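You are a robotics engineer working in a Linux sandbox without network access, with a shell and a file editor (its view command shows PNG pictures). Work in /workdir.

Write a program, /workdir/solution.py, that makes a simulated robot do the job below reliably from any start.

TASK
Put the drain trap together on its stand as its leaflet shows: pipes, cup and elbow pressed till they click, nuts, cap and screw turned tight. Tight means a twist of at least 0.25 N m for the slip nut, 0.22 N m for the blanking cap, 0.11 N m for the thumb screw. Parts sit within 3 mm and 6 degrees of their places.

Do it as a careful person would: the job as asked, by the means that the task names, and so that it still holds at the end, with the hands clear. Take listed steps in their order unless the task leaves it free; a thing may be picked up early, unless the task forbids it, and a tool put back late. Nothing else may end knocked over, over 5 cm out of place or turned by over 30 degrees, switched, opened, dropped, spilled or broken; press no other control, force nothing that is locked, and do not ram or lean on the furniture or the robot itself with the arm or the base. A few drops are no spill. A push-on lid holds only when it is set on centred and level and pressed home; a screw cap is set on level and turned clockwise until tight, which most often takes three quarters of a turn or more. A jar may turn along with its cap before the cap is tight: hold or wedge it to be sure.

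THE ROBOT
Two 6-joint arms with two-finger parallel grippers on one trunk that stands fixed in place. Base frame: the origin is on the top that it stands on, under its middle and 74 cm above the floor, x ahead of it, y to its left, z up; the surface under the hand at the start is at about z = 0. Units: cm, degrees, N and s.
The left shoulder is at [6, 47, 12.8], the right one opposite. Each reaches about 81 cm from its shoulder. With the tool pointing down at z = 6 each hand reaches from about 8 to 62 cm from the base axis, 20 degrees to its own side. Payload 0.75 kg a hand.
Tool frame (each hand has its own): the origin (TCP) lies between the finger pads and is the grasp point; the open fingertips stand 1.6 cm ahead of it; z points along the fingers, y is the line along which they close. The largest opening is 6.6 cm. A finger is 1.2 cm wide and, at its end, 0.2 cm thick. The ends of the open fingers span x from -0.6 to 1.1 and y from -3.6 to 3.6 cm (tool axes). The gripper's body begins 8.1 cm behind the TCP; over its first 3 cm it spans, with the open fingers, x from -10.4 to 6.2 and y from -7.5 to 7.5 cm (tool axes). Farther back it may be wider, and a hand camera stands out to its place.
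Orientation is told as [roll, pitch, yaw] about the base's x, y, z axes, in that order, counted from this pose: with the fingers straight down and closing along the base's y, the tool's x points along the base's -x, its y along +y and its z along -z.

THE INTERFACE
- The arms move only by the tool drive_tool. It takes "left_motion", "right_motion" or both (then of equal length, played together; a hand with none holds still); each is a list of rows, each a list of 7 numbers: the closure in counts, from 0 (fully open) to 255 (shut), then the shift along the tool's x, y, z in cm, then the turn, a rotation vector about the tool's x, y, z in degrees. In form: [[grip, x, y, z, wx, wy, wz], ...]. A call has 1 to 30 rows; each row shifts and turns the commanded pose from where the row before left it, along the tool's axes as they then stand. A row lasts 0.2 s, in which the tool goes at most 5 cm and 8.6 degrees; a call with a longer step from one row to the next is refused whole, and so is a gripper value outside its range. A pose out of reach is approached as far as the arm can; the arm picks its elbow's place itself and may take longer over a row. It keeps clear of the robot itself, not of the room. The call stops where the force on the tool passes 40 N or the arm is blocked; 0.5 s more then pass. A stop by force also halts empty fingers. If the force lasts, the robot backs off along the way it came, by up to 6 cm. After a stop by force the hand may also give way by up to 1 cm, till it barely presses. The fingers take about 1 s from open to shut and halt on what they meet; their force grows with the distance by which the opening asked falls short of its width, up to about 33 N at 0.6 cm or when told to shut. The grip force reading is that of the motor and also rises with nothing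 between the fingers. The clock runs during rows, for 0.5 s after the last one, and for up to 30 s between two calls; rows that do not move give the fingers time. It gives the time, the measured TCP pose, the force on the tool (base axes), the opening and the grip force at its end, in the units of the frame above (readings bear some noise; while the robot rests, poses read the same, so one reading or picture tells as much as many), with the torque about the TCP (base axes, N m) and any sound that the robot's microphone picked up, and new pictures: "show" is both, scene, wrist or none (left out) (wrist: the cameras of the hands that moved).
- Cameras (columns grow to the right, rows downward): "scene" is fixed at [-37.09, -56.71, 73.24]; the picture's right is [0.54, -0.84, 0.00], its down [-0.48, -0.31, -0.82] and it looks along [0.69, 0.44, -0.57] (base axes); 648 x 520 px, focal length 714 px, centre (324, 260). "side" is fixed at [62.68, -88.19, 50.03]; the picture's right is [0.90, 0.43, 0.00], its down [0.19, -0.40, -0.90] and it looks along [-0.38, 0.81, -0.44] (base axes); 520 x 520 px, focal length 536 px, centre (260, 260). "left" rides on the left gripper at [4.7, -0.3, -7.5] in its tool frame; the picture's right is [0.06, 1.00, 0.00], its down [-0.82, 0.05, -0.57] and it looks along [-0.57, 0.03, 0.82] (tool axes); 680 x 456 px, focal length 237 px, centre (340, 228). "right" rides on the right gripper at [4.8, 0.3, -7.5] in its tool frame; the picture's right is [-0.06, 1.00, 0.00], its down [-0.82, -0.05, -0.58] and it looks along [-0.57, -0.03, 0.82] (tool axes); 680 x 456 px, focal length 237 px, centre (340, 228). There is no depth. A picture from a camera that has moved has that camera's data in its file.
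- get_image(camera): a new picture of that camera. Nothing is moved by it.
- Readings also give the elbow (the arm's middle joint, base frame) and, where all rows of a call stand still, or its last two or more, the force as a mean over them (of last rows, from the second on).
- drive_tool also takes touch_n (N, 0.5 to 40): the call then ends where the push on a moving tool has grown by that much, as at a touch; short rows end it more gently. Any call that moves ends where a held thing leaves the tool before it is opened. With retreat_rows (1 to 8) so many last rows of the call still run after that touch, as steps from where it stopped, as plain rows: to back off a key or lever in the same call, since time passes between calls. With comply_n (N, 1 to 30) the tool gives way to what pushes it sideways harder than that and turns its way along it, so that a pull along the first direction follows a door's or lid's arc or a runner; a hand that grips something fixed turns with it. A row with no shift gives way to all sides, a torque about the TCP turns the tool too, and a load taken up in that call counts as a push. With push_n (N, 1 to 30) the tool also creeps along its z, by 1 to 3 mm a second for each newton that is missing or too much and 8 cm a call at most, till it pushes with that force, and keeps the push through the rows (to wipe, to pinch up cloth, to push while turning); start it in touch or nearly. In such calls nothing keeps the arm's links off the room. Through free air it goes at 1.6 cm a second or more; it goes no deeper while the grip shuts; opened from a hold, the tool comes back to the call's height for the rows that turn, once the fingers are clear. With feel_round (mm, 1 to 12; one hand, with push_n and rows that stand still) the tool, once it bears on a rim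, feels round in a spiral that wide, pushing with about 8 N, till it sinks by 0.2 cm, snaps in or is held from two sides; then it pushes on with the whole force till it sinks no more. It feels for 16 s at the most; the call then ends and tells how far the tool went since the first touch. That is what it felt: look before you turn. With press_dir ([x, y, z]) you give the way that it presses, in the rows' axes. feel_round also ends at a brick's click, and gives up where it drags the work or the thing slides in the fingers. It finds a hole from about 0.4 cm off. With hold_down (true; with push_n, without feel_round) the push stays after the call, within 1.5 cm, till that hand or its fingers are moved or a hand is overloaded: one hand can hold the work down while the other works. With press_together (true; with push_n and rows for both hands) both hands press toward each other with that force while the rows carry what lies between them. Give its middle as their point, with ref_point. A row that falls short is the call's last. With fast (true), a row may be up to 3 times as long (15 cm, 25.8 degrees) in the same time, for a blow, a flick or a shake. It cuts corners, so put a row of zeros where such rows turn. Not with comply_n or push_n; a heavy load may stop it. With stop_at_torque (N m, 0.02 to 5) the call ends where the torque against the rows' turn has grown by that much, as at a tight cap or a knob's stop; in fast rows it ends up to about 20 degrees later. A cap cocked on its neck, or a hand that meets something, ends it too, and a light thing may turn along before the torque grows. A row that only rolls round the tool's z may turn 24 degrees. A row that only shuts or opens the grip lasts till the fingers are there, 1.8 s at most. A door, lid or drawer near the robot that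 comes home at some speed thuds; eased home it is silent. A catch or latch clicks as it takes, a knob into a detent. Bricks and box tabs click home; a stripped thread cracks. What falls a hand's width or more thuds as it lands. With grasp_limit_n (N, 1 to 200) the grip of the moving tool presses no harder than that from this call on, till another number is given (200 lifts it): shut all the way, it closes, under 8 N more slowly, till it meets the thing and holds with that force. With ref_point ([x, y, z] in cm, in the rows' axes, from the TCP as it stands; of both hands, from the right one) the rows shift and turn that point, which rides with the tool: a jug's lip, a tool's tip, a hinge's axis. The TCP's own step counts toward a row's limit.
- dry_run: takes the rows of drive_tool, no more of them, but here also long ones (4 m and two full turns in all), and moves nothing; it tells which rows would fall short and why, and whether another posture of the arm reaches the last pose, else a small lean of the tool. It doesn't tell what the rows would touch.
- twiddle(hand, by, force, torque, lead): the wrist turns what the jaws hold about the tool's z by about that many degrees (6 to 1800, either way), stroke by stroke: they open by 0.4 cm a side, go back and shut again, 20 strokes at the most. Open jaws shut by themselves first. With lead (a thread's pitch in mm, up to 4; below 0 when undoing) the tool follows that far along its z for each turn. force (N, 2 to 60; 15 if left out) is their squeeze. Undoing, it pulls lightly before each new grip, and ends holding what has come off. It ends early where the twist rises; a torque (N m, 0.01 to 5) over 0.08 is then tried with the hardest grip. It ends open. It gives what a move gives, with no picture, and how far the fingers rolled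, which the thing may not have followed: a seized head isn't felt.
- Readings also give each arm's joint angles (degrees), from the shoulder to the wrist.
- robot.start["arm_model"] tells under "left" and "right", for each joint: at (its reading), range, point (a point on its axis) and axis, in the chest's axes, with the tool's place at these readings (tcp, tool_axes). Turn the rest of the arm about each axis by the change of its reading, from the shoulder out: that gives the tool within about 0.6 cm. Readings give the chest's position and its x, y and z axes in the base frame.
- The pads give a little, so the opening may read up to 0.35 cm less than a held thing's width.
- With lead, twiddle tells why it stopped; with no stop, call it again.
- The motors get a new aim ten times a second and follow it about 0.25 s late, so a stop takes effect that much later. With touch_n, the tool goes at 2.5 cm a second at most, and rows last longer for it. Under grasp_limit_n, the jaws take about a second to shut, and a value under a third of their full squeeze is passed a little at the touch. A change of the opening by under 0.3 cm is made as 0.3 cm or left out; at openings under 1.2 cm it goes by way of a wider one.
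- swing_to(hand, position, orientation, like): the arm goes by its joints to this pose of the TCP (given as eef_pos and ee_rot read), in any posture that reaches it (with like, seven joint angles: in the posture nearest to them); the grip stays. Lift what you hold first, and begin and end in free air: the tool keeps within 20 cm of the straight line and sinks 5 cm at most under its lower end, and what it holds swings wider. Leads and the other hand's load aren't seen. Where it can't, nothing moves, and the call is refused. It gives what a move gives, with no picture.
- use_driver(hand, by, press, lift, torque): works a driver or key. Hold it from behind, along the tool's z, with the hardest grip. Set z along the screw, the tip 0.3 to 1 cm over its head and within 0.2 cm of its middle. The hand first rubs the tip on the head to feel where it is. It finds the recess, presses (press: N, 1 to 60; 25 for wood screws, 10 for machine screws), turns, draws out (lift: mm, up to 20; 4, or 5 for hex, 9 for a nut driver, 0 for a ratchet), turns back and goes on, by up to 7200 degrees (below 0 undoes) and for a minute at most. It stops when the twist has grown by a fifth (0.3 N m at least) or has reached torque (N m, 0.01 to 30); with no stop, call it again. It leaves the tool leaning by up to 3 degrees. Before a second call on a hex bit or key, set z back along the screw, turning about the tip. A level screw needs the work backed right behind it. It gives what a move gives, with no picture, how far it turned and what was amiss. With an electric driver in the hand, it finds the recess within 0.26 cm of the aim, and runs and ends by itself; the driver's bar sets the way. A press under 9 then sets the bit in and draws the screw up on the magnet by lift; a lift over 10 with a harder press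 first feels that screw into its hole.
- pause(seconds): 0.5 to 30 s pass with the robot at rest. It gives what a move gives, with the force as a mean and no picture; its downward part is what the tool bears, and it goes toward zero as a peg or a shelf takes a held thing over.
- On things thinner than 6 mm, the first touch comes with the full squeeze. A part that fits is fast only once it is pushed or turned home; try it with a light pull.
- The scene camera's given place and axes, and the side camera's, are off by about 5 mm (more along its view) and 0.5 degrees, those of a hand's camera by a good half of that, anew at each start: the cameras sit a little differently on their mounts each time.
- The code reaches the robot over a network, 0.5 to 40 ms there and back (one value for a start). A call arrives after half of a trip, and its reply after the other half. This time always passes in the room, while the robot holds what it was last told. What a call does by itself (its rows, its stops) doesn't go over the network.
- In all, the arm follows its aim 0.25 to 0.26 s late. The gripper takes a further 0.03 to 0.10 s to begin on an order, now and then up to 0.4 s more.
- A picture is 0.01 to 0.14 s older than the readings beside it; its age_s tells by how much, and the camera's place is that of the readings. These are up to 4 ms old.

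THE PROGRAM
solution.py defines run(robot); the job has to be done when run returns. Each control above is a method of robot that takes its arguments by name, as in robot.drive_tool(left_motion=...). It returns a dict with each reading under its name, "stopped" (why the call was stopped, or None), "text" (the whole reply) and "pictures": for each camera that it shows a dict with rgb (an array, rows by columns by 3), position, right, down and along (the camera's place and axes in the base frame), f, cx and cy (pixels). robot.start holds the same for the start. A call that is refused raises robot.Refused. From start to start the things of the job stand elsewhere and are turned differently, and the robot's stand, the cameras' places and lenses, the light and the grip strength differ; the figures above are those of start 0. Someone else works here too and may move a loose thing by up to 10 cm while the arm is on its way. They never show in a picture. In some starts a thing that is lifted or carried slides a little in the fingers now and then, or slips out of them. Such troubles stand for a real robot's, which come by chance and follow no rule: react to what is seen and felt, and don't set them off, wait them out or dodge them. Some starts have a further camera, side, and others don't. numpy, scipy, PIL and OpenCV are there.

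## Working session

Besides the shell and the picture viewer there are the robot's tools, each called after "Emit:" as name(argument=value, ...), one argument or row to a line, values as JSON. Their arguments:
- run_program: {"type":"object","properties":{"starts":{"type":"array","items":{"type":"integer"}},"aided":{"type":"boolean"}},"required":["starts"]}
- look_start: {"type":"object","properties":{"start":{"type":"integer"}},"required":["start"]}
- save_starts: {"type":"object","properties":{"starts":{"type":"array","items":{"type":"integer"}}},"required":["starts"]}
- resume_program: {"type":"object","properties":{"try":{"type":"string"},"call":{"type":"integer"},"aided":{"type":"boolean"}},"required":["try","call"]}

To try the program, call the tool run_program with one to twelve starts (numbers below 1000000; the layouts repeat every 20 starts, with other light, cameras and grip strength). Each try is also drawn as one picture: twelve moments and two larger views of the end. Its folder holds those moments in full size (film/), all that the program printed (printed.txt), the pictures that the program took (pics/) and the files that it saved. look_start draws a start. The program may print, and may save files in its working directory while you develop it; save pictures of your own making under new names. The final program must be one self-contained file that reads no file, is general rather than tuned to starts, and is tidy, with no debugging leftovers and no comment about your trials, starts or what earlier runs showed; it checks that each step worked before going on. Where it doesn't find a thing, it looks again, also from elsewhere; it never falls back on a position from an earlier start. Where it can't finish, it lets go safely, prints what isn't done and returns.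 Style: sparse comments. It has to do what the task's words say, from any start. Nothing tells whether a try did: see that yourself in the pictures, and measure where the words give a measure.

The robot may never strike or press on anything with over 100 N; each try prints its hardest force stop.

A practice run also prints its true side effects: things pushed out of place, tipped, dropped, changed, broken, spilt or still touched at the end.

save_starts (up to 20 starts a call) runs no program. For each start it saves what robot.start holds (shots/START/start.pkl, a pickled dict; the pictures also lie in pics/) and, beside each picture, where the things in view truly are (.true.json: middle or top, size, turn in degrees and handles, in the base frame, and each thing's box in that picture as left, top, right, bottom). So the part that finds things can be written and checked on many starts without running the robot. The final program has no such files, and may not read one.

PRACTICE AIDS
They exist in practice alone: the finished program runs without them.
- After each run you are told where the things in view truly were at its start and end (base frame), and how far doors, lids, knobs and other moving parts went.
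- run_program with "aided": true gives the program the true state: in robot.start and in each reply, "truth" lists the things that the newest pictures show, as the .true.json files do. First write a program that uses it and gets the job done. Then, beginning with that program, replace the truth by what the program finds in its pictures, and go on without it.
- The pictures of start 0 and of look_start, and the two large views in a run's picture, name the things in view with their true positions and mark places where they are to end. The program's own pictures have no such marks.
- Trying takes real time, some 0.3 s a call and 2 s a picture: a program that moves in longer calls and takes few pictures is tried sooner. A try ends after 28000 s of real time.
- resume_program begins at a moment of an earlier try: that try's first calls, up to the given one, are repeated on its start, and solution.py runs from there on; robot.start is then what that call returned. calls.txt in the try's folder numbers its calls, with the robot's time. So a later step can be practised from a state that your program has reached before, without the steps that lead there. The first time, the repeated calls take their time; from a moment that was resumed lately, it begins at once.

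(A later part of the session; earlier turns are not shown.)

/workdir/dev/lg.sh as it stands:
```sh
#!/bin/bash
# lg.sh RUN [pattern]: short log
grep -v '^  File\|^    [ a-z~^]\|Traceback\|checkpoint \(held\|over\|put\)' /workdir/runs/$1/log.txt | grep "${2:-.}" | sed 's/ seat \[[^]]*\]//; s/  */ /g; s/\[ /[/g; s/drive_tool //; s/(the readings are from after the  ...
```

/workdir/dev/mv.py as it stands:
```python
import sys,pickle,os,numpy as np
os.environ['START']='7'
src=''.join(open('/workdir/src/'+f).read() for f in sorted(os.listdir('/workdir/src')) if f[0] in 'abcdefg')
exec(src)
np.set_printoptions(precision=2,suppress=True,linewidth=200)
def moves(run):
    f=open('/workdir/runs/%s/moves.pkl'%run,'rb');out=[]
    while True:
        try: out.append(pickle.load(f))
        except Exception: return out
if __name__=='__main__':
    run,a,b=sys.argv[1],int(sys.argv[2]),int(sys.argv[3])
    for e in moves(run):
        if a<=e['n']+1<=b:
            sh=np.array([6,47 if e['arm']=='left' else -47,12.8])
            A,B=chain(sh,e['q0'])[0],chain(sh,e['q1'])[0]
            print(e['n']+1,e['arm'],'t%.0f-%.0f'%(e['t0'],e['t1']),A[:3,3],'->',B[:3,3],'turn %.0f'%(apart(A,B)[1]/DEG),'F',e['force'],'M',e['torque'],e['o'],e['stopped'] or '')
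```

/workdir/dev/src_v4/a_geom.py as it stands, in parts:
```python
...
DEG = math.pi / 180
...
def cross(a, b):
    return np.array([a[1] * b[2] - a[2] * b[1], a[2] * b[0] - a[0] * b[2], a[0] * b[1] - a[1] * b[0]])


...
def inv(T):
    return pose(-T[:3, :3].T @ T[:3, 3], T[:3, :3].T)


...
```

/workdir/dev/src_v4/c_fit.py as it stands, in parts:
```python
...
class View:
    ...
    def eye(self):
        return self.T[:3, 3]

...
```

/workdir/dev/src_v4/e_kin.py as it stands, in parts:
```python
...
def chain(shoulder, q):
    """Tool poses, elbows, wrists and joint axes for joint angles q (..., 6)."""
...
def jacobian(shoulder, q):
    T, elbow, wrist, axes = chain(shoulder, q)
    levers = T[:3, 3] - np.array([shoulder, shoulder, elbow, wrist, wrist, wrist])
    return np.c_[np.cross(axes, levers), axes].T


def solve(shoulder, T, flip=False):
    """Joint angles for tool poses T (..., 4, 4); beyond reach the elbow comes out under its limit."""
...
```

```bash
cd /workdir; cat > /tmp/a.py <<'E'
import sys; sys.path.insert(0,'/workdir/dev')
from mv import *
for s in range(0,12,1):
  for arm in ('left','right'):
    rows=[]
    sh=np.array([6,47 if arm=='left' else -47,12.8])
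    for e in moves('034_start%d'%s):
        if e['arm']!=arm or e['adrift'] or e['stopped'] or e['o'] or e['rest']<1: continue
        p=np.vstack([e['q0'],e['path']]);d=p[-1]-p[max(len(p)-4,0)]
        T,el,w,ax=chain(sh,e['q1'])
        r=np.hypot(*(w-sh)[:2]);rt=np.hypot(*(T[:3,3]-sh)[:2]);re=np.hypot(*(el-sh)[:2])
        rows.append(np.r_[(e['aim1']-e['q1'])/DEG,np.sign(d)*(np.abs(d)>0.3*DEG),r,rt,re,T[2,3],e['n']])
    R=np.array(rows)
    if len(R)<15: continue
    out=[]
    for j in (1,2):
        k=R[:,6+j]!=0
        y=R[k,j];X=np.c_[R[k,6+j],np.ones(k.sum()),(R[k,15]-10)/10]
        c=np.linalg.lstsq(X,y,rcond=None)[0];res=y-X@c
        out.append('j%d fr %.2f c %.2f z %.2f sd %.2f'%(j,*c,res.std()))
    print(s,arm,len(R),*out)
E
python3 /tmp/a.py
cat > /tmp/b.py <<'E'
import sys; sys.path.insert(0,'/workdir/dev')
from mv import *
arm='right';sh=np.array([6,-47,12.8])
for e in moves('034_start1'):
    if e['arm']==arm and 120<e['n']<176:
        p=np.vstack([e['q0'],e['path']]);d=p[-1]-p[max(len(p)-4,0)]
        print(e['n']+1,chain(sh,e['q1'])[0][:3,3].round(1),(e['q1']/DEG).round(0)[1:3],'lag',((e['aim1']-e['q1'])/DEG).round(1)[1:3],'dir',(d/DEG).round(1)[1:3],'slack',(e['slack']/DEG).round(1)[1:3],e['adrift'],len(e['path']))
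E
python3 /tmp/b.py
```

```text
0 left 85 j1 fr 1.05 c -1.22 z 0.26 sd 0.38 j2 fr 0.42 c -0.33 z 0.01 sd 0.29
0 right 192 j1 fr 1.17 c -1.50 z 0.13 sd 0.41 j2 fr 0.55 c -0.43 z 0.07 sd 0.44
1 left 59 j1 fr 1.04 c -1.33 z 0.38 sd 0.25 j2 fr 0.40 c -0.44 z 0.10 sd 0.20
1 right 202 j1 fr 1.01 c -1.36 z 0.18 sd 0.31 j2 fr 0.38 c -0.34 z -0.13 sd 0.31
2 left 81 j1 fr 1.01 c -1.29 z 0.45 sd 0.30 j2 fr 0.49 c -0.50 z 0.01 sd 0.30
2 right 196 j1 fr 1.08 c -1.42 z 0.14 sd 0.36 j2 fr 0.32 c -0.30 z -0.06 sd 0.46
3 left 80 j1 fr 1.07 c -1.17 z 0.41 sd 0.32 j2 fr 0.37 c -0.56 z 0.16 sd 0.39
3 right 304 j1 fr 0.94 c -1.62 z -0.11 sd 0.70 j2 fr 0.33 c -0.13 z 0.26 sd 1.02
4 left 123 j1 fr 0.95 c -1.44 z 0.38 sd 0.42 j2 fr 0.42 c -0.59 z -0.13 sd 0.22
4 right 211 j1 fr 1.10 c -1.27 z 0.11 sd 0.41 j2 fr 0.48 c -0.55 z 0.11 sd 0.42
5 left 190 j1 fr 1.02 c -1.33 z -0.07 sd 0.44 j2 fr 0.32 c -0.44 z 0.22 sd 0.62
5 right 169 j1 fr 1.01 c -1.53 z -0.17 sd 0.56 j2 fr 0.23 c -0.35 z 0.74 sd 0.60
6 left 153 j1 fr 0.96 c -1.12 z 0.18 sd 0.48 j2 fr 0.42 c -0.35 z -0.01 sd 0.26
6 right 133 j1 fr 1.13 c -1.28 z 0.71 sd 0.31 j2 fr 0.51 c -0.80 z 0.04 sd 0.35
7 left 55 j1 fr 1.15 c -1.37 z 0.52 sd 0.31 j2 fr 0.42 c -0.29 z -0.05 sd 0.20
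7 right 191 j1 fr 1.11 c -1.46 z 0.06 sd 0.43 j2 fr 0.35 c -0.24 z 0.11 sd 0.51
8 left 77 j1 fr 1.13 c -1.41 z 0.46 sd 0.29 j2 fr 0.46 c -0.28 z -0.06 sd 0.17
8 right 184 j1 fr 1.00 c -1.34 z 0.18 sd 0.34 j2 fr 0.38 c -0.29 z -0.18 sd 0.39
9 left 74 j1 fr 1.12 c -1.22 z 0.57 sd 0.32 j2 fr 0.35 c -0.52 z 0.07 sd 0.20
9 right 245 j1 fr 1.14 c -1.54 z 0.16 sd 0.36 j2 fr 0.33 c -0.20 z -0.11 sd 0.41
10 left 183 j1 fr 1.03 c -1.19 z -0.15 sd 0.34 j2 fr 0.42 c -0.36 z 0.18 sd 0.35
10 right 69 j1 fr 1.10 c -1.47 z 0.62 sd 0.28 j2 fr 0.39 c -0.50 z 0.19 sd 0.26
11 left 103 j1 fr 1.06 c -1.38 z 0.21 sd 0.40 j2 fr 0.34 c -0.24 z -0.03 sd 0.24
11 right 153 j1 fr 1.03 c -1.17 z 0.15 sd 0.37 j2 fr 0.48 c -0.65 z 0.03 sd 0.27
133 [32.   7.1 12.6] [48. 40.] lag [-2.8  0.2] dir [-1.5 10.4] slack [-0.4 -0. ] False 22
134 [32.2  7.1 13.6] [48. 40.] lag [-3.2 -0.1] dir [-1.5 -0.2] slack [-1.6 -0. ] False 3
135 [32.1  7.1 13.8] [47. 40.] lag [-2.9 -0.2] dir [-0.7  0.3] slack [-1.9  0.1] False 2
137 [30.9  8.7 11.5] [47. 46.] lag [-3.   0.3] dir [-0.4  3.8] slack [-1.9 -0.4] False 5
139 [30.   9.8  9.9] [48. 47.] lag [-0.6 -0.3] dir [1.4 1. ] slack [-2.  -0.3] False 4
140 [29.9  9.8  9.8] [48. 47.] lag [-0.5 -1.2] dir [ 0.5 -0.4] slack [-1.8 -0.6] False 2
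141 [29.9  9.8  9.9] [48. 47.] lag [-0.2 -1.3] dir [ 0.4 -0.3] slack [-1.6 -0.7] False 2
142 [29.9  9.8  9.8] [48. 46.] lag [-0.4 -0.7] dir [ 0.5 -0.2] slack [-1.4 -0.8] False 2
148 [31.2 -9.7 22.8] [18. 66.] lag [-2.2 -0.2] dir [-1.8 10.6] slack [-1.4 -0.5] False 54
151 [31.2 -9.7 22.8] [18. 66.] lag [-2.2 -0.3] dir [-0.  0.] slack [-1.3 -0.5] False 2
153 [32.4 -4.5 22.6] [32. 44.] lag [-0.2 -1. ] dir [ 13.7 -21.5] slack [-1.3 -0.5] False 3
155 [32.5 -4.6 21.6] [31. 47.] lag [-2.3 -0.5] dir [-0.6  2.6] slack [-1.2 -0.6] False 2
156 [32.5 -4.7 21.7] [31. 47.] lag [-2.4 -0.9] dir [-0.2 -0.3] slack [-1.3 -0.7] False 2
157 [32.5 -4.7 21.9] [31. 46.] lag [-2.4 -0.1] dir [-0.2  0.1] slack [-1.4 -0.6] False 2
159 [32.5 -4.6 21.8] [31. 47.] lag [-2.5 -0. ] dir [-0.3  0.6] slack [-1.4 -0.5] False 2
160 [32.5 -4.7 21.7] [31. 47.] lag [-2.5 -0.3] dir [-0.2  0.2] slack [-1.5 -0.5] False 2
162 [32.5 -4.7 21.8] [31. 47.] lag [-2.4 -0.3] dir [-0.3  0.2] slack [-1.5 -0.5] False 2
163 [32.5 -4.6 21.3] [31. 48.] lag [-2.6  0. ] dir [-0.3  1.6] slack [-1.5 -0.6] False 3
164 [32.5 -4.6 21.2] [30. 49.] lag [-2.3  0.5] dir [-0.4  1.7] slack [-1.5 -0.6] False 3
171 [32.1 -5.  22. ] [27. 54.] lag [-1.2 -1.5] dir [ 0.4 -4.7] slack [-0.2  0. ] True 6
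174 [ 30.9 -38.2  25.7] [-17. 103.] lag [-1.4  0.1] dir [-1.3  1.5] slack [-0.2  0. ] False 34
```

```bash
cd /workdir; cat > /tmp/a.py <<'E'
import sys; sys.path.insert(0,'/workdir/dev')
from mv import *
for adrift in (False,True):
    rows=[]
    for s in range(12):
      for e in moves('034_start%d'%s):
        sh=np.array([6,47 if e['arm']=='left' else -47,12.8])
        if e['adrift']!=adrift or e['stopped'] or e['o'] or e['rest']<1: continue
        p=np.vstack([e['q0'],e['path']]);d=p[-1]-p[max(len(p)-4,0)]
        T,el,w,ax=chain(sh,e['q1'])
        r=np.hypot(*(w-sh)[:2]);rt=np.hypot(*(T[:3,3]-sh)[:2]);re=np.hypot(*(el-sh)[:2])
        # gravity lever of the hand about each joint
        c=w+12*T[:3,2]
        g=[np.cross(ax[j],c-[sh,sh,el,w,w,w][j])[2] for j in range(6)]
        rows.append(np.r_[(e['aim1']-e['q1'])/DEG,np.sign(d)*(np.abs(d)>0.5*DEG),g,re,e['n']])
    R=np.array(rows);print('adrift',adrift,len(R))
    for j in range(6):
        k=R[:,6+j]!=0
        y=R[k,j];X=np.c_[R[k,6+j],np.ones(k.sum()),R[k,12+j]/10]
        if j==1: X=np.c_[X,R[k,18]/10]
        w=np.ones(len(y))
        for _ in range(5):
            c=np.linalg.lstsq(X*w[:,None],y*w,rcond=None)[0];res=y-X@c;w=1/np.sqrt(1+(res/0.4)**2)
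        print(j,k.sum(),c,'mad %.2f'%np.median(np.abs(res)),'lever',np.percentile(R[k,12+j],[5,50,95]).round(0))
E
python3 /tmp/a.py
```

```text
adrift False 3512
0 1311 [ 0.16 -0.    0.  ] mad 0.07 lever [ 0.  0. -0.]
1 2187 [ 1.11  0.35  0.29 -0.17] mad 0.19 lever [-58. -49. -26.]
2 2288 [ 0.42 -0.2   0.06] mad 0.25 lever [-33. -29. -25.]
3 1352 [0.14 0.   0.36] mad 0.11 lever [-6. -0.  7.]
4 2273 [0.23 0.02 0.18] mad 0.18 lever [-4. -0.  5.]
5 1743 [ 0.22 -0.01  0.  ] mad 0.15 lever [-0.  0.  0.]
adrift True 81
0 4 [0.2  0.03 0.  ] mad 0.06 lever [0. 0. 0.]
1 61 [-0.22 -0.52  0.12 -0.34] mad 0.29 lever [-52. -49. -47.]
2 80 [-2.04  2.04  2.12] mad 0.61 lever [-32. -30. -29.]
numpy/_core/fromnumeric.py:3860: RuntimeWarning: Mean of empty slice.
  return _methods._mean(a, axis=axis, dtype=dtype,
numpy/_core/_methods.py:144: RuntimeWarning: invalid value encountered in scalar divide
  ret = ret.dtype.type(ret / rcount)
Traceback (most recent call last):
  File "/tmp/a.py", line 24, in <module>
    print(j,k.sum(),c,'mad %.2f'%np.median(np.abs(res)),'lever',np.percentile(R[k,12+j],[5,50,95]).round(0))
                                                                ~~~~~~~~~~~~~^^^^^^^^^^^^^^^^^^^^^
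IndexError: index -1 is out of bounds for axis 0 with size 0
```

```bash
cd /workdir; cat > /tmp/a.py <<'E'
import sys; sys.path.insert(0,'/workdir/dev')
from mv import *
rows=[]
for s in range(12):
  for e in moves('034_start%d'%s):
    sh=np.array([6,47 if e['arm']=='left' else -47,12.8])
    if e['adrift'] or e['stopped'] or e['rest']<2: continue
    T,el,w,ax=chain(sh,e['q1']);J=jacobian(sh,e['q1']).copy();J[:3]/=100
    tau=-J.T@np.r_[e['force'],e['torque']]
    c=w+12*T[:3,2]
    g=[np.cross(ax[j],c-[sh,sh,el,w,w,w][j])[2] for j in range(6)]
    rows.append(np.r_[(e['aim1']-e['q1']),tau,g,s])
R=np.array(rows);print(len(R))
for j in range(6):
    y=R[:,6+j];X=np.c_[R[:,j],R[:,12+j]/10,np.ones(len(y))]
    w=np.ones(len(y))
    for _ in range(8):
        c=np.linalg.lstsq(X*w[:,None],y*w,rcond=None)[0];res=y-X@c;w=1/np.sqrt(1+(res/(2*np.median(np.abs(res))))**2)
    print(j,c,'mad %.3f'%np.median(np.abs(res)),'sd y %.3f'%y.std(),'lag range',(np.percentile(R[:,j],[1,50,99])/DEG).round(1))
rows=[]
for s in range(12):
  for e in moves('034_start%d'%s):
    sh=np.array([6,47 if e['arm']=='left' else -47,12.8])
    if e['adrift'] or e['stopped'] or e['o'] or e['rest']<1: continue
    p=np.vstack([e['q0'],e['path']]);d=p[-1]-p[max(len(p)-4,0)]
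    T,el,w,ax=chain(sh,e['q1']);c=w+12*T[:3,2]
    g=[np.cross(ax[j],c-[sh,sh,el,w,w,w][j])[2] for j in range(6)]
    rows.append(np.r_[(e['aim1']-e['q1'])/DEG,np.sign(d)*(np.abs(d)>0.5*DEG),g,s])
R=np.array(rows)
for j in range(6):
    k=R[:,6+j]!=0;y=R[k,j];X=np.c_[R[k,6+j],R[k,12+j]];w=np.ones(len(y))
    for _ in range(5):
        c=np.linalg.lstsq(X*w[:,None],y*w,rcond=None)[0];res=y-X@c;w=1/np.sqrt(1+(res/0.4)**2)
    print(j,c[0].round(2),c[1].round(4),'mad %.2f'%np.median(np.abs(res)),[np.median(res[R[k,18]==s]).round(2).item() for s in range(12)])
E
python3 /tmp/a.py
```

```text
247
0 [61.84  0.   -0.01] mad 0.158 sd y 0.321 lag range [-0.3  0.   0.3]
1 [14.83  0.63  4.8 ] mad 0.483 sd y 1.700 lag range [-3.2 -2.1  0.6]
2 [33.06 -1.57 -1.7 ] mad 0.703 sd y 1.602 lag range [-1.   0.1  1.4]
3 [13.02 -0.6   0.01] mad 0.058 sd y 0.153 lag range [-0.5 -0.   0.5]
4 [ 0.86 -5.61  1.58] mad 0.998 sd y 1.476 lag range [-0.9 -0.3  0.5]
5 [ 1.41  0.   -0.  ] mad 0.019 sd y 0.028 lag range [-0.6  0.   0.6]
0 0.16 0.0 mad 0.07 [0.03, -0.06, 0.01, 0.02, -0.07, 0.01, -0.0, -0.01, -0.01, -0.03, 0.01, 0.01]
1 1.09 0.028 mad 0.20 [-0.04, 0.02, 0.02, -0.11, 0.01, -0.05, 0.2, -0.04, 0.02, -0.05, 0.05, 0.04]
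2 0.41 0.0134 mad 0.24 [0.04, -0.01, 0.0, 0.16, -0.17, 0.13, -0.13, 0.15, 0.05, 0.02, 0.03, -0.11]
3 0.14 0.036 mad 0.11 [-0.02, 0.06, -0.02, -0.04, 0.08, -0.01, -0.06, 0.01, 0.03, 0.01, 0.0, 0.02]
4 0.22 0.0187 mad 0.18 [-0.06, -0.0, 0.0, -0.04, 0.12, -0.06, 0.07, -0.03, 0.05, 0.03, 0.01, 0.1]
5 0.22 0.0 mad 0.15 [0.09, -0.08, -0.01, -0.0, -0.02, -0.06, -0.03, 0.01, -0.0, 0.01, -0.03, -0.0]
```

```bash
cd /workdir; for s in 0 1 2 3 4 5 8 9; do echo "--- $s"; grep 'heard\|TRUE \(step\|put\|!down\) \(waste cup\|long pipe\)\|TRUE \(put\|!down\) waste [fg]\|pressed 28' runs/034_start$s/log.txt | sed "s/.*#\([0-9]*\) .*heard: \([a-z, ]*\).*/\1 \U\2/; s/#\([0-9]*\) TRUE \([a-z!]*\) [a-z]* \([a-z]*\) \[ *[-0-9.]* *[-0-9.]* *\([0-9.]*\) *\] tilt \([0-9]*\).*/\1 \2 \3 \4 t\5/; s/#\([0-9]*\) pressed 28 {} \([0-9.]*\) .* \([0-9.]*\) *\]/\1 P28 \2 F\3/" | tr '\n' ';' | cut -c1-1300; echo; done
```

```text
--- 0
122 SNAP;123 !down pipe 13. t0;127 put pipe 13. t0;127 step pipe 13. t0;181 SNAP;182 !down cup 18. t0;185 POP;186 put cup 18. t1;186 step cup 18. t1;188 SNAP;198 P28 21.69 F21.73;202 step cup 18. t0;272 !down gasket 20.2 t1;276 put gasket 20.2 t1;326 POP;327 SNAP ;331 !down flange 20.5 t3;335 put flange 19.8 t0;350 POP, POP;350 P28 22.20 F24.94;353 step cup 18.2 t1;368 P28 22.27 F24.23;370 SNAP;371 POP;371 step cup 18.3 t1;386 P28 22.29 F26.08;389 step cup 18.2 t0;

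--- 1
114 SNAP;115 !down pipe 13. t0;119 put pipe 13. t0;119 step pipe 13. t0;167 SNAP;168 !down cup 18. t1;172 put cup 18. t0;172 step cup 18. t0;174 POP;221 !down gasket 20.5 t5;225 put gasket 20.2 t0;240 SNAP;240 P28 21.87 F19.03;243 step cup 18. t0;281 POP;286 THUD;302 SNAP;302 P28 22.02 F22.01;305 step cup 18. t0;421 POP;424 !down flange 20. t3;428 put flange 19.8 t0;442 SNAP;442 P28 22.09 F18.37;445 step cup 18. t0;487 POP;

--- 2
114 SNAP;115 !down pipe 13. t0;119 put pipe 13. t0;119 step pipe 13. t0;170 SNAP;171 !down cup 18. t0;175 put cup 18. t0;175 step cup 18. t0;221 !down gasket 20.3 t4;225 put gasket 20.1 t0;268 POP ;269 SNAP;271 !down flange 19.9 t3;275 put flange 19.8 t0;289 POP, POP;289 P28 22.20 F18.09;292 step cup 18.2 t1;306 P28 22.24 F18.24;309 step cup 18.2 t1;

--- 3
130 SNAP;131 !down pipe 13. t0;135 put pipe 13. t0;135 step pipe 13. t0;266 SNAP;267 !down cup 18. t0;271 put cup 18. t0;271 step cup 18. t0;456 POP;457 SNAP;493 P28 21.51 F22.69;496 step cup 18. t0;509 POP, POP;510 SNAP, SNAP;572 P28 21.54 F19.06;575 step cup 18. t0;592 POP;660 SNAP;660 P28 21.50 F17.25;663 POP;663 step cup 18. t0;675 SNAP;675 P28 21.55 F17.37;678 POP;678 step cup 18. t0;693 SNAP;693 P28 21.58 F19.35;696 step cup 18. t0;

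--- 4
114 SNAP;115 !down pipe 13. t1;119 put pipe 13. t0;119 step pipe 13. t0;173 SNAP;174 !down cup 18. t0;178 put cup 18. t0;178 step cup 18. t0;227 !down gasket 20.3 t5;231 put gasket 20.1 t0;273 POP;274 SNAP;298 P28 22.04 F20.84;301 POP;301 step cup 18. t0;313 SNAP;313 P28 21.83 F19.63;316 POP;316 step cup 18. t0;331 SNAP;331 P28 21.84 F19.77;334 step cup 18. t0;363 POP;367 !down flange 20.2 t3;369 SNAP;371 put flange 19.8 t0;387 POP, POP;387 P28 22.25 F23.77;390 step cup 18. t0;401 P28 22.26 F21.11;404 step cup 18.2 t0;

--- 5
126 !down pipe 13.1 t3;130 put pipe 13.1 t0;143 SNAP;143 P28 17.66 F19.62;147 step pipe 13. t0;196 SNAP;197 !down cup 18. t0;201 put cup 18. t0;201 step cup 18. t0;234 !down gasket 20.2 t2;235 POP;237 SNAP;238 put gasket 20.2 t1;251 P28 22.18 F18.49;254 step cup 18.1 t0;393 POP;395 !down flange 19.9 t2;399 put flange 19.8 t0;412 POP;412 P28 22.34 F23.85;413 SNAP;415 POP;415 step cup 18.3 t5;429 SNAP;429 P28 22.44 F24.48;432 step cup 18.3 t5;553 POP;611 SNAP, SNAP;611 P28 22.34 F24.28;612 POP, POP;614 SNAP;614 step cup 18.2 t2;626 POP, SNAP;626 P28 22.48 F22.14;629 POP;629 step cup 18.3 t6;646 P28 22.25 F20.59;649 step cup 18.3 t5;

--- 8
240 SNAP;241 !down pipe 13. t0;245 put pipe 13. t0;245 step pipe 13. t0;293 SNAP;294 !down cup 18. t0;298 put cup 18. t0;298 step cup 18. t0;343 !down gasket 20.3 t3;347 put gasket 20.2 t2;378 POP ;379 SNAP;381 !down flange 20. t3;385 put flange 19.8 t0;399 POP, POP;399 P28 22.25 F19.65;402 step cup 18.2 t0;416 P28 22.24 F24.44;419 step cup 18. t0;

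--- 9
208 SNAP;209 !down pipe 13. t0;213 put pipe 13. t0;213 step pipe 13. t0;256 SNAP;257 !down cup 18. t0;261 put cup 18. t0;261 step cup 18. t0;313 !down gasket 20.3 t4;315 POP;317 put gasket 20.4 t3;343 SNAP;343 P28 21.83 F16.98;346 step cup 18. t0;404 POP;461 SNAP ;462 POP;463 SNAP ;465 !down flange 20.6 t11;469 put flange 19.8 t0;484 POP, POP;484 P28 22.22 F25.58;487 SNAP;487 step cup 18. t0;500 POP;500 P28 22.20 F21.16;503 step cup 18. t1;518 P28 22.20 F23.81;521 step cup 18. t0;
```

```bash
cd /workdir; dev/lg.sh 033_start4 'stroke\|snug\|TRUE.*\(nut\|cap\)\|step done' 150 | head -50
```

```text
#76 TRUE found blanking cap 22 blanking cap [14.3 -13.2 1.9] tilt 0 yaw -159.00 believed [14.38 -13.26 1.85] tilt 0
#76 TRUE found slip nut 59 slip nut [-5.6 34.5 1.8] tilt 19 yaw -179.00 believed [-5.61 34.48 1.82] tilt 19
#76 TRUE found slip nut 54 slip nut [5.7 -35.3 1.6] tilt 14 yaw 95.00 believed [5.72 -35.33 1.63] tilt 14
#199 TRUE held blanking cap [14.1 -13.4 5.7] tilt 1 yaw -159.00 believed [14.16 -13.37 5.69] tilt 1
#215 TRUE down blanking cap [0.2 8.5 10.8] tilt 1 yaw 96.00 believed [0.16 8.47 10.63] tilt 1
#219 TRUE put blanking cap [0. 8.5 10.3] tilt 0 yaw 103.00 believed [0.01 8.56 10.31] tilt 1
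#231 stroke 89.20 0.87 [-0.68 -0.15 5.55] 0.06
#231 snug []
#235 TRUE turning blanking cap [0. 8.5 10.3] tilt 0 yaw 13.00 believed [0.02 8.61 10.32] tilt 0
#239 stroke 89.32 0.83 [-1.14 1.26 2.44] 0.05
#239 snug []
#243 TRUE turning blanking cap [0. 8.5 10.2] tilt 0 yaw -76.00 believed [0.02 8.6 10.21] tilt 0
#250 stroke 89.46 0.73 [0.21 -0.74 2.72] 0.02
#250 snug []
#254 TRUE turning blanking cap [0. 8.5 10.1] tilt 0 yaw -166.00 believed [0.02 8.61 10.13] tilt 0
#259 stroke 89.48 0.62 [0.39 -0.47 3.23] 0.04
#259 snug []
#263 TRUE turning blanking cap [0. 8.5 10. ] tilt 0 yaw 104.00 believed [0.02 8.6 10.07] tilt 0
#267 stroke 89.13 0.57 [0.88 -1.14 5.68] 0.09
#267 snug []
#271 TRUE turning blanking cap [0. 8.5 10. ] tilt 0 yaw 15.00 believed [0.04 8.61 9.98] tilt 0
#275 stroke 89.31 0.45 [-0.34 -1.3 4.91] 0.07
#275 snug []
#279 TRUE turning blanking cap [0. 8.5 9.9] tilt 0 yaw -76.00 believed [0.07 8.44 9.81] tilt 0
#283 stroke 89.38 0.32 [0.41 -1.03 7.29] 0.08
#283 snug []
#287 TRUE turning blanking cap [0. 8.5 9.8] tilt 0 yaw -165.00 believed [0.07 8.44 9.75] tilt 0
#292 stroke 89.41 0.25 [0.78 -0.1 3.39] 0.03
#292 snug []
#296 TRUE turning blanking cap [0. 8.5 9.8] tilt 0 yaw 105.00 believed [0.06 8.46 9.72] tilt 0
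#300 stroke 89.63 0.20 [0.66 -0.78 5.62] 0.06
#300 snug []
#304 TRUE turning blanking cap [0. 8.5 9.7] tilt 0 yaw 15.00 believed [0.07 8.48 9.65] tilt 0
#308 stroke 89.19 0.15 [-4.7 6.79 0.9 ] 0.07
#308 snug []
#312 TRUE turning blanking cap [0. 8.5 9.6] tilt 0 yaw -75.00 believed [0.07 8.47 9.55] tilt 0
#316 stroke 89.38 0.05 [-0.12 -0.19 4.48] 0.05
#316 snug []
#320 TRUE turning blanking cap [0. 8.5 9.5] tilt 0 yaw -165.00 believed [0.07 8.49 9.49] tilt 0
#325 stroke 89.34 0.01 [1.69 -1.82 10.71] 0.06
#325 snug []
#329 TRUE turning blanking cap [0. 8.5 9.5] tilt 0 yaw 105.00 believed [0.06 8.49 9.41] tilt 0
#334 stroke 10.33 -0.02 [-0.2 -0.1 -0.1] -0.26
#339 snug [-0. 0.22 0.32 0.33 0.39]
#344 TRUE tight blanking cap [0.1 8.5 9.4] tilt 0 yaw 93.00 believed [0.04 8.5 9.4 ] tilt 1
#440 TRUE held slip nut [-5.6 34.6 6.5] tilt 20 yaw -179.00 believed [-5.72 34.66 6.46] tilt 21
#460 TRUE down slip nut [0.1 1. 11.8] tilt 0 yaw -14.00 believed [-0.02 1.02 11.74] tilt 1
#464 TRUE put slip nut [0.1 1. 11.8] tilt 0 yaw -14.00 believed [-0.01 1.1 11.92] tilt 0
#477 TRUE held slip nut [5.7 -35.3 6.2] tilt 14 yaw 96.00 believed [5.67 -35.31 6.3 ] tilt 15
#493 TRUE down slip nut [0.1 -7.4 12.3] tilt 1 yaw -66.00 believed [0.03 -7.42 12.37] tilt 1
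```

```bash
cd /workdir; cat > /tmp/a.py <<'E'
import sys; sys.path.insert(0,'/workdir/dev')
from mv import *
rows=[];S=np.array([0,0.028,0.0134,0.036,0.0187,0])*DEG
for s in range(12):
  for e in moves('034_start%d'%s):
    sh=np.array([6,47 if e['arm']=='left' else -47,12.8])
    if e['adrift'] or e['stopped'] or e['rest']<1: continue
    T,el,w,ax=chain(sh,e['q1']);J=jacobian(sh,e['q1']).copy();J[:3]/=100
    c=w+12*T[:3,2]
    g=np.array([np.cross(ax[j],c-[sh,sh,el,w,w,w][j])[2] for j in range(6)])
    lag=e['aim1']-e['q1']-S*g
    rows.append((lag,np.r_[e['force'],e['torque']],J,e['o'].get('touching',0),s))
L=np.array([r[0] for r in rows]);W=np.array([r[1] for r in rows]);J=np.array([r[2] for r in rows])
def rob(X,y):
    w=np.ones(len(y))
    for _ in range(8):
        c=np.linalg.lstsq(X*w[:,None],y*w,rcond=None)[0];res=y-X@c;w=1/np.sqrt(1+(res/(2*np.median(np.abs(res))))**2)
    return c,np.median(np.abs(res)),np.median(np.abs(y))
tau=-np.einsum('nij,ni->nj',J,W)
for j in range(6): print(j,*rob(L,tau[:,j]))
# force from position-only least squares
Fp=np.array([-np.linalg.pinv(j[:3].T) for j in J])
X=(Fp*L[:,None,:]).reshape(-1,6);print('force',*rob(X,W[:,:3].ravel()))
Fp=np.array([-np.linalg.pinv(j[:3,:3].T) for j in J])
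X=(Fp*L[:,None,:3]).reshape(-1,3);print('force3',*rob(X,W[:,:3].ravel()))
Fp=np.array([-np.linalg.pinv(j[3:,3:].T) for j in J])
X=(Fp*L[:,None,3:]).reshape(-1,3);print('torque3',*rob(X,W[:,3:].ravel()))
E
python3 /tmp/a.py
```

```text
0 [39.85 -0.15 -0.2   6.16  1.43 -7.62] 0.22435525979625048 0.24098000000000003
1 [-22.19  23.28  91.17  -3.22  37.28   3.57] 0.6581085959500943 0.9550926263907564
2 [-40.12 -46.38 163.61  -7.67 124.4    5.46] 1.1218314690774949 2.239612496211827
3 [18.08  0.17 -0.87 13.85 -1.46  2.37] 0.08927991423475647 0.09825532923054738
4 [-12.21 -56.08  88.09   3.23  76.41   2.13] 0.6454442332425938 1.5943829793946265
5 [ 0.45 -0.04  0.04  1.76  0.15  2.22] 0.01866856454455731 0.020150929882106747
force [ 45.16  68.78 315.    84.09 179.09  -0.  ] 2.5235461394091354 4.1
force3 [28.14 66.68 78.63] 2.8402358852700598 4.1
torque3 [ 4.75 18.64  1.33] 0.05298747762416081 0.08
```

```bash
cd /workdir; cat >> /tmp/a.py <<'E'
Fp=np.array([-np.linalg.inv(j.T)[:3] for j in J])
X=(Fp*L[:,None,:]).reshape(-1,6);print('force full inverse',*rob(X,W[:,:3].ravel()))
for lam in (0.01,0.03,0.1):
  for wr in (1,0.3,0.1):
    D=np.diag([1,1,1,wr,wr,wr])
    Fp=np.array([-(D@np.linalg.solve(D@j@j.T@D+lam**2*np.eye(6),D@j))[:3] for j in J])
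    X=(Fp*L[:,None,:]).reshape(-1,6);print('damped',lam,wr,*rob(X,W[:,:3].ravel()))
E
python3 /tmp/a.py | tail -10
```

```text
force full inverse [ 38.26  75.72  35.44  11.38 -87.13  -2.57] 2.557509447874515 4.1
damped 0.01 1 [ 38.31  76.87  36.72  11.27 -86.11  -2.81] 2.5252389402076973 4.1
damped 0.01 0.3 [ 38.26  77.32  36.96  11.34 -85.52  -2.86] 2.515702868311207 4.1
damped 0.01 0.1 [ 37.96  80.68  39.23  11.55 -80.02  -3.19] 2.4454034501565145 4.1
damped 0.03 1 [ 39.11  82.98  47.08   9.93 -77.92  -4.26] 2.347149151717861 4.1
damped 0.03 0.3 [ 38.97  85.    49.65   9.48 -72.72  -4.44] 2.3045248240612377 4.1
damped 0.03 0.1 [ 37.65  93.09  70.33   7.61 -24.36  -5.83] 2.1253005803972513 4.1
damped 0.1 1 [ 47.05 102.59 132.59 -10.84 -31.9   -7.84] 2.064417325290623 4.1
damped 0.1 0.3 [ 45.44 103.22 148.37   7.1   -1.7  -10.05] 2.133890355700137 4.1
damped 0.1 0.1 [ 45.48  94.39 247.87  90.04 167.36  -5.34] 2.4309938858364237 4.1
```

```bash
cd /workdir; ls runs/034_start2/pics | sed -n '1,400p' | grep png | awk -F_ '$1>=270 && $1<=312' | tr '\n' ' '; python3 dev/mv.py 034_start2 276 310; python3 dev/mv.py 034_start3 480 497; python3 dev/mv.py 034_start8 390 418
```

```text
272_left.png 274_left.png 278_left.png 285_right.png 288_right.png 292_right.png 296_right.png 298_right.png 300_right.png 307_right.png 308_right.png 312_right.png 277 right t477-478 [32.57 -4.57 25.1 ] -> [32.26 -5.39 23.59] turn 15 F [3.7 5.7 2. ] M [0.16, -0.04, 0.02] {} 
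279 right t478-487 [32.31 -5.38 23.59] -> [32.57 -4.55 25.53] turn 151 F [ -4.8 -10.6  -6.6] M [0.19, -0.08, 0.06] {} 
282 right t487-488 [32.59 -4.47 25.52] -> [32.52 -4.58 23.98] turn 1 F [ 8.6 13.9  7.4] M [-0.2, 0.1, -0.04] {} 
283 right t488-489 [32.52 -4.58 23.98] -> [32.49 -4.79 24.96] turn 0 F [ 6.9 12.6  6.5] M [-0.16, 0.12, -0.01] {} 
284 right t489-490 [32.49 -4.79 24.96] -> [32.62 -4.64 24.53] turn 0 F [ 6.2 11.4  6.4] M [-0.17, 0.18, 0.04] {} 
285 right t490-491 [32.62 -4.64 24.53] -> [32.63 -4.66 24.1 ] turn 0 F [ 7.2 12.6  6. ] M [-0.15, 0.15, -0.01] {} 
287 right t491-492 [32.61 -4.6  24.14] -> [32.54 -4.75 22.58] turn 0 F [ 8.1 12.6  5.4] M [-0.16, 0.13, -0.03] {} 
288 right t492-494 [32.54 -4.75 22.58] -> [32.5  -4.71 22.91] turn 1 F [3.7 6.4 0.8] M [-0.2, 0.06, -0.04] {} 
292 right t498-500 [32.34 -4.85 22.01] -> [32.46 -5.07 22.53] turn 4 F [ -6.7 -10.5  -5.7] M [0.2, -0.07, 0.03] {} 
294 right t501-505 [32.34 -4.85 23.7 ] -> [31.69 -4.52 22.88] turn 76 F [-2.4 -3.3  0. ] M [-0.05, 0.0, -0.02] {} 
296 right t505-517 [31.7  -4.49 22.88] -> [32.42 -4.58 26.27] turn 136 F [5.9 9.  4.4] M [-0.14, 0.13, 0.0] {} 
299 right t517-518 [32.46 -4.49 26.26] -> [32.36 -4.6  25.07] turn 2 F [4.4 6.9 4.9] M [-0.26, 0.09, -0.04] {} 
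300 right t518-520 [32.36 -4.6  25.07] -> [32.38 -4.42 23.87] turn 1 F [-4.7 -8.2 -3.8] M [0.16, -0.15, -0.01] {} 
301 right t520-521 [32.38 -4.42 23.87] -> [32.15 -4.53 24.95] turn 0 F [-0.8 -1.9 -3.5] M [0.15, -0.05, 0.02] {} 
302 right t521-522 [32.15 -4.53 24.95] -> [32.25 -4.39 23.62] turn 1 F [3.5 5.6 0.3] M [0.07, 0.03, 0.03] {} 
304 right t522-523 [32.27 -4.28 23.6 ] -> [32.26 -4.52 22.57] turn 1 F [ 7.8 13.6  5.8] M [-0.14, 0.1, -0.04] {} 
305 right t523-524 [32.26 -4.52 22.57] -> [32.29 -4.55 22.91] turn 1 F [4.3 7.6 1.5] M [-0.18, 0.03, 0.0] {} 
309 right t529-530 [32.43 -4.82 22.02] -> [32.28 -4.95 22.6 ] turn 4 F [ -5.9 -10.1  -4.8] M [0.14, -0.15, -0.03] {} 
481 right t852-860 [32.68 -5.12 24.95] -> [32.51 -4.28 26.54] turn 147 F [2.1 3.9 0.9] M [0.07, -0.03, 0.01] {} 
484 right t860-861 [32.6  -4.3  26.56] -> [32.41 -4.51 24.92] turn 1 F [ 8.2 13.5  5.4] M [-0.07, -0.03, -0.04] {} 
485 right t861-862 [32.41 -4.51 24.92] -> [32.34 -4.5  24.71] turn 0 F [ -6.4 -11.2  -7.6] M [0.15, -0.16, 0.0] {} 
486 right t862-863 [32.34 -4.5  24.71] -> [32.32 -4.51 25.17] turn 0 F [ -6.6 -12.2  -7.6] M [0.18, -0.07, 0.03] {} 
487 right t863-864 [32.32 -4.51 25.17] -> [32.46 -4.31 24.62] turn 0 F [2.4 3.1 3.7] M [-0.14, 0.13, -0.05] {} 
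489 right t864-866 [32.54 -4.29 24.63] -> [32.35 -4.45 22.96] turn 1 F [ 8.1 13.4  5.9] M [-0.14, 0.15, -0.03] {} 
490 right t866-867 [32.35 -4.45 22.96] -> [32.28 -4.41 23.25] turn 0 F [ -7.5 -12.3  -6.3] M [0.12, -0.15, 0.02] {} 
491 right t867-868 [32.28 -4.41 23.25] -> [32.51 -4.45 23.23] turn 0 F [ -7.1 -10.6  -6.3] M [0.12, -0.08, -0.01] {} 
492 right t868-869 [32.51 -4.45 23.23] -> [32.43 -4.3  22.97] turn 0 F [2.  3.6 4.1] M [-0.18, 0.11, -0.03] {} 
496 right t874-876 [32.4  -4.35 21.38] -> [32.39 -4.44 21.56] turn 5 F [ -6.9 -11.   -5.9] M [0.15, -0.09, 0.07] {} 
391 right t746-755 [32.64 -5.52 24.22] -> [32.36 -5.59 26.71] turn 168 F [ -7.1 -13.   -8.4] M [0.2, -0.09, -0.01] {} 
394 right t755-756 [32.38 -5.69 26.68] -> [32.41 -5.38 25.09] turn 2 F [1.2 2.1 4.8] M [-0.26, 0.08, -0.04] {} 
395 right t756-757 [32.41 -5.38 25.09] -> [32.4  -5.36 24.77] turn 0 F [4.6 8.  5.5] M [-0.17, 0.12, 0.04] {} 
397 right t757-758 [32.4  -5.46 24.74] -> [32.42 -5.37 22.95] turn 0 F [ 8.  12.5  6.3] M [-0.2, 0.12, 0.03] {} 
398 right t758-760 [32.42 -5.37 22.95] -> [32.4  -5.37 23.  ] turn 0 F [ 2.9  5.6 -0.3] M [-0.07, -0.04, 0.0] {} 
402 right t764-766 [32.03 -5.53 22.25] -> [32.1  -5.62 22.66] turn 4 F [ -6.6 -10.9  -5.6] M [0.24, -0.06, 0.0] {} 
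404 right t767-769 [32.17 -5.51 23.5 ] -> [31.77 -5.31 23.  ] turn 30 F [ 7.4 11.7  5.6] M [-0.16, 0.15, -0.01] {} 
406 right t769-772 [31.81 -5.34 22.95] -> [32.46 -5.51 26.54] turn 30 F [ -6.4 -10.7  -6. ] M [0.09, -0.01, 0.03] {} 
408 right t772-773 [32.47 -5.58 26.49] -> [32.36 -5.29 24.85] turn 1 F [7.5 9.5 4.8] M [-0.09, 0.05, 0.05] {} 
409 right t773-774 [32.36 -5.29 24.85] -> [32.52 -5.4  24.87] turn 1 F [-2.7 -4.5 -4.7] M [0.19, -0.09, -0.01] {} 
410 right t774-775 [32.52 -5.4  24.87] -> [32.44 -5.3  24.63] turn 0 F [ 8.9 12.8  6.3] M [-0.19, 0.07, -0.01] {} 
411 right t775-776 [32.44 -5.3  24.63] -> [32.38 -5.4  25.04] turn 0 F [ 0.9  1.  -1.4] M [0.13, -0.07, -0.02] {} 
413 right t776-778 [32.42 -5.49 24.99] -> [32.52 -5.32 22.73] turn 1 F [ 9.4 12.6  5.3] M [-0.18, 0.14, 0.06] {} 
414 right t778-779 [32.52 -5.32 22.73] -> [32.34 -5.32 23.17] turn 1 F [5.  7.6 1.7] M [-0.02, -0.04, -0.01] {} 
415 right t779-780 [32.34 -5.32 23.17] -> [32.47 -5.43 23.2 ] turn 1 F [-0.4 -0.5  1.9] M [-0.1, 0.11, 0.04] {} 
```

```bash
cd /workdir; for s in 0 10 11; do echo "--- $s"; dev/lg.sh 034_start$s | grep -B7 -m1 'fingers missed the waste gasket' | cut -c1-170; done;  for s in 1 2 4 7; do dev/lg.sh 034_start$s | grep -m1 -A0 'grab .* 0.80'; done; python3 dev/mv.py 034_start0 203 216
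```

```text
--- 0
== step done waste cup at t 368 cpu 55
#208 watch left waste gasket sure 0.74 score 0.57 n134 [0.04 -0.05 0.09] [-2.7 5.2 -0. ]
#208 confirm 10.73 6.93
#210 watch left waste gasket sure 0.72 score 0.58 n126 [0.01 0.03 0.02] [-0.1 0.6 -0. ]
#210 confirm 9.32 5.38
 #214 t386 : stopped in row 2 (left hand): the held thing left the tool
#214 grab 0.12 0.00 0.80 F 2.0 0.1
#214 TRUE TROUBLE the fingers missed the waste gasket waste gasket [-3.3 19.9 2. ] tilt 0 yaw -86.00 believed [-3.51 20.13 2.1 ] tilt 6
--- 10
#307 TRUE step waste cup [0. 1. 18.] tilt 0 yaw 164.00 believed [0. 1.07 18.07] tilt 0
== step done waste cup at t 590 cpu 113
#312 watch left waste gasket sure 0.74 score 0.54 n133 [-0.1 0.08 0.02] [-5.3 -2.7 -0.1]
#312 confirm 11.12 8.89
#315 watch left waste gasket sure 0.77 score 0.45 n125 [-0.03 -0.02 -0.1 ] [-0.5 0.7 -0.1]
#315 confirm 8.12 7.13
#319 grab 0.10 0.00 0.80 F 7.5 0.1
#319 TRUE TROUBLE the fingers missed the waste gasket waste gasket [-3.4 20. 2. ] tilt 3 yaw -91.00 believed [-3.59 20.22 2.03] tilt 6
--- 11
#168 TRUE step waste cup [0. 1. 18.] tilt 0 yaw 93.00 believed [0. 1.07 18.07] tilt 0
== step done waste cup at t 319 cpu 64
#173 watch left waste gasket sure 0.78 score 0.60 n138 [-0.02 -0.05 0.24] [3. -6.1 -0. ]
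#173 confirm 12.64 9.84
#175 watch left waste gasket sure 0.75 score 0.57 n124 [0.01 -0.06 -0.17] [1.3 2.9 0.3]
#175 confirm 9.76 8.50
#181 grab 0.04 0.00 0.80 F 2.5 0.0
#181 TRUE TROUBLE the fingers missed the waste gasket waste gasket [-3.6 20.2 2. ] tilt 4 yaw -93.00 believed [-3.52 20.03 2.21] tilt 6
#184 grab 0.07 0.56 0.80 F 14.2 0.0
#186 grab 0.08 0.57 0.80 F 13.7 0.1
#189 grab 0.12 0.55 0.80 F 13.1 0.0
#181 grab 0.12 0.59 0.80 F 17.3 0.0
204 right t369-373 [27.54 -5.62 23.3 ] -> [ 30.21 -38.14  25.77] turn 88 F [6.6 4.  5. ] M [-0.09, 0.14, -0.02] {} 
205 left t373-376 [30.63 38.46 26.13] -> [25.1  17.43  8.84] turn 44 F [1.3 0.1 3.4] M [0.16, 0.1, -0.04] {} 
206 left t376-377 [25.1  17.43  8.84] -> [24.98 17.75  8.82] turn 1 F [ 4.8 -6.8 -2.3] M [-0.19, -0.1, 0.05] {} 
207 left t377-378 [24.98 17.75  8.82] -> [24.86 17.79  8.99] turn 0 F [ 2.2 -2.2 -3.6] M [0.02, -0.03, -0.02] {} 
209 left t378-380 [24.85 17.76  9.02] -> [24.56 17.63  6.08] turn 6 F [-0.3  0.2  2.2] M [0.12, 0.03, -0.02] {} 
211 left t380-382 [24.53 17.64  6.09] -> [24.07 17.46  3.72] turn 1 F [ 1.  -0.9  2.4] M [0.13, 0.13, -0.08] {} 
212 left t382-384 [24.07 17.46  3.72] -> [24.11 17.41  3.51] turn 0 F [ 2.41  0.38 11.6 ] M [0.02, 0.1, -0.04] {'touching': True} 
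```

```bash
cd /workdir; for s in 3 5 8 9 10 11; do echo "--- $s"; dev/lg.sh 034_start$s | grep -B3 'does not lie as it did' | grep -v '^--' | cut -c1-170 | head -12; done
```

```text
--- 3
== step done long pipe at t 260 cpu 62
#140 watch left waste cup sure 0.67 score 0.06 n196 [-0.57 1.05 0. ] [1.7 -0.4 0. ]
#140 confirm -34.68 -21.67
#140 TRUE TROUBLE the waste cup does not lie as it did waste cup unknown [1.6 45.9 2.1] 
--- 5
#275 watch right waste flange sure 0.69 score 0.45 n177 [-0.02 -0. -0.13] [-0.8 0.1 -0. ]
#279 watch left waste flange sure 0.69 score 0.04 n155 [-0. 0.46 0.07] [0.3 -1.9 0. ]
#279 confirm -18.32 -8.10
#279 TRUE TROUBLE the waste flange does not lie as it did waste flange unknown [14.4 14.3 1.7] 
--- 8
#88 confirm 28.28 28.42
#92 watch left long pipe sure 0.60 score 0.05 n164 [0.32 -0.1 0.11] [1.4 -0.2 -3.8]
#92 confirm -18.48 -5.46
#92 TRUE TROUBLE the long pipe does not lie as it did long pipe unknown [14.1 7.6 3. ] 
--- 9
#65 confirm 3.39 3.23
#68 watch left long pipe sure 0.58 score 0.55 n188 [0.01 -0.06 -0.05] [0.1 0. -0.2]
#68 confirm -9.42 -14.51
#68 TRUE TROUBLE the long pipe does not lie as it did long pipe unknown [21.1 -1.7 1.5] 
--- 10
== step done long pipe at t 272 cpu 64
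#145 watch left waste cup sure 0.52 score 0.57 n205 [0.15 0.02 -0.03] [4. -0. 1.2]
#145 confirm -5.93 -6.55
#145 TRUE TROUBLE the waste cup does not lie as it did waste cup unknown [13.4 36.5 2.3] 
--- 11
== step done waste gasket at t 459 cpu 67
#263 watch left waste flange sure 0.85 score 0.47 n146 [0.26 0.01 0.01] [-0.3 1.8 0.2]
#263 confirm -0.32 -1.09
#263 TRUE TROUBLE the waste flange does not lie as it did waste flange unknown [18.5 14.1 1.5] 
```

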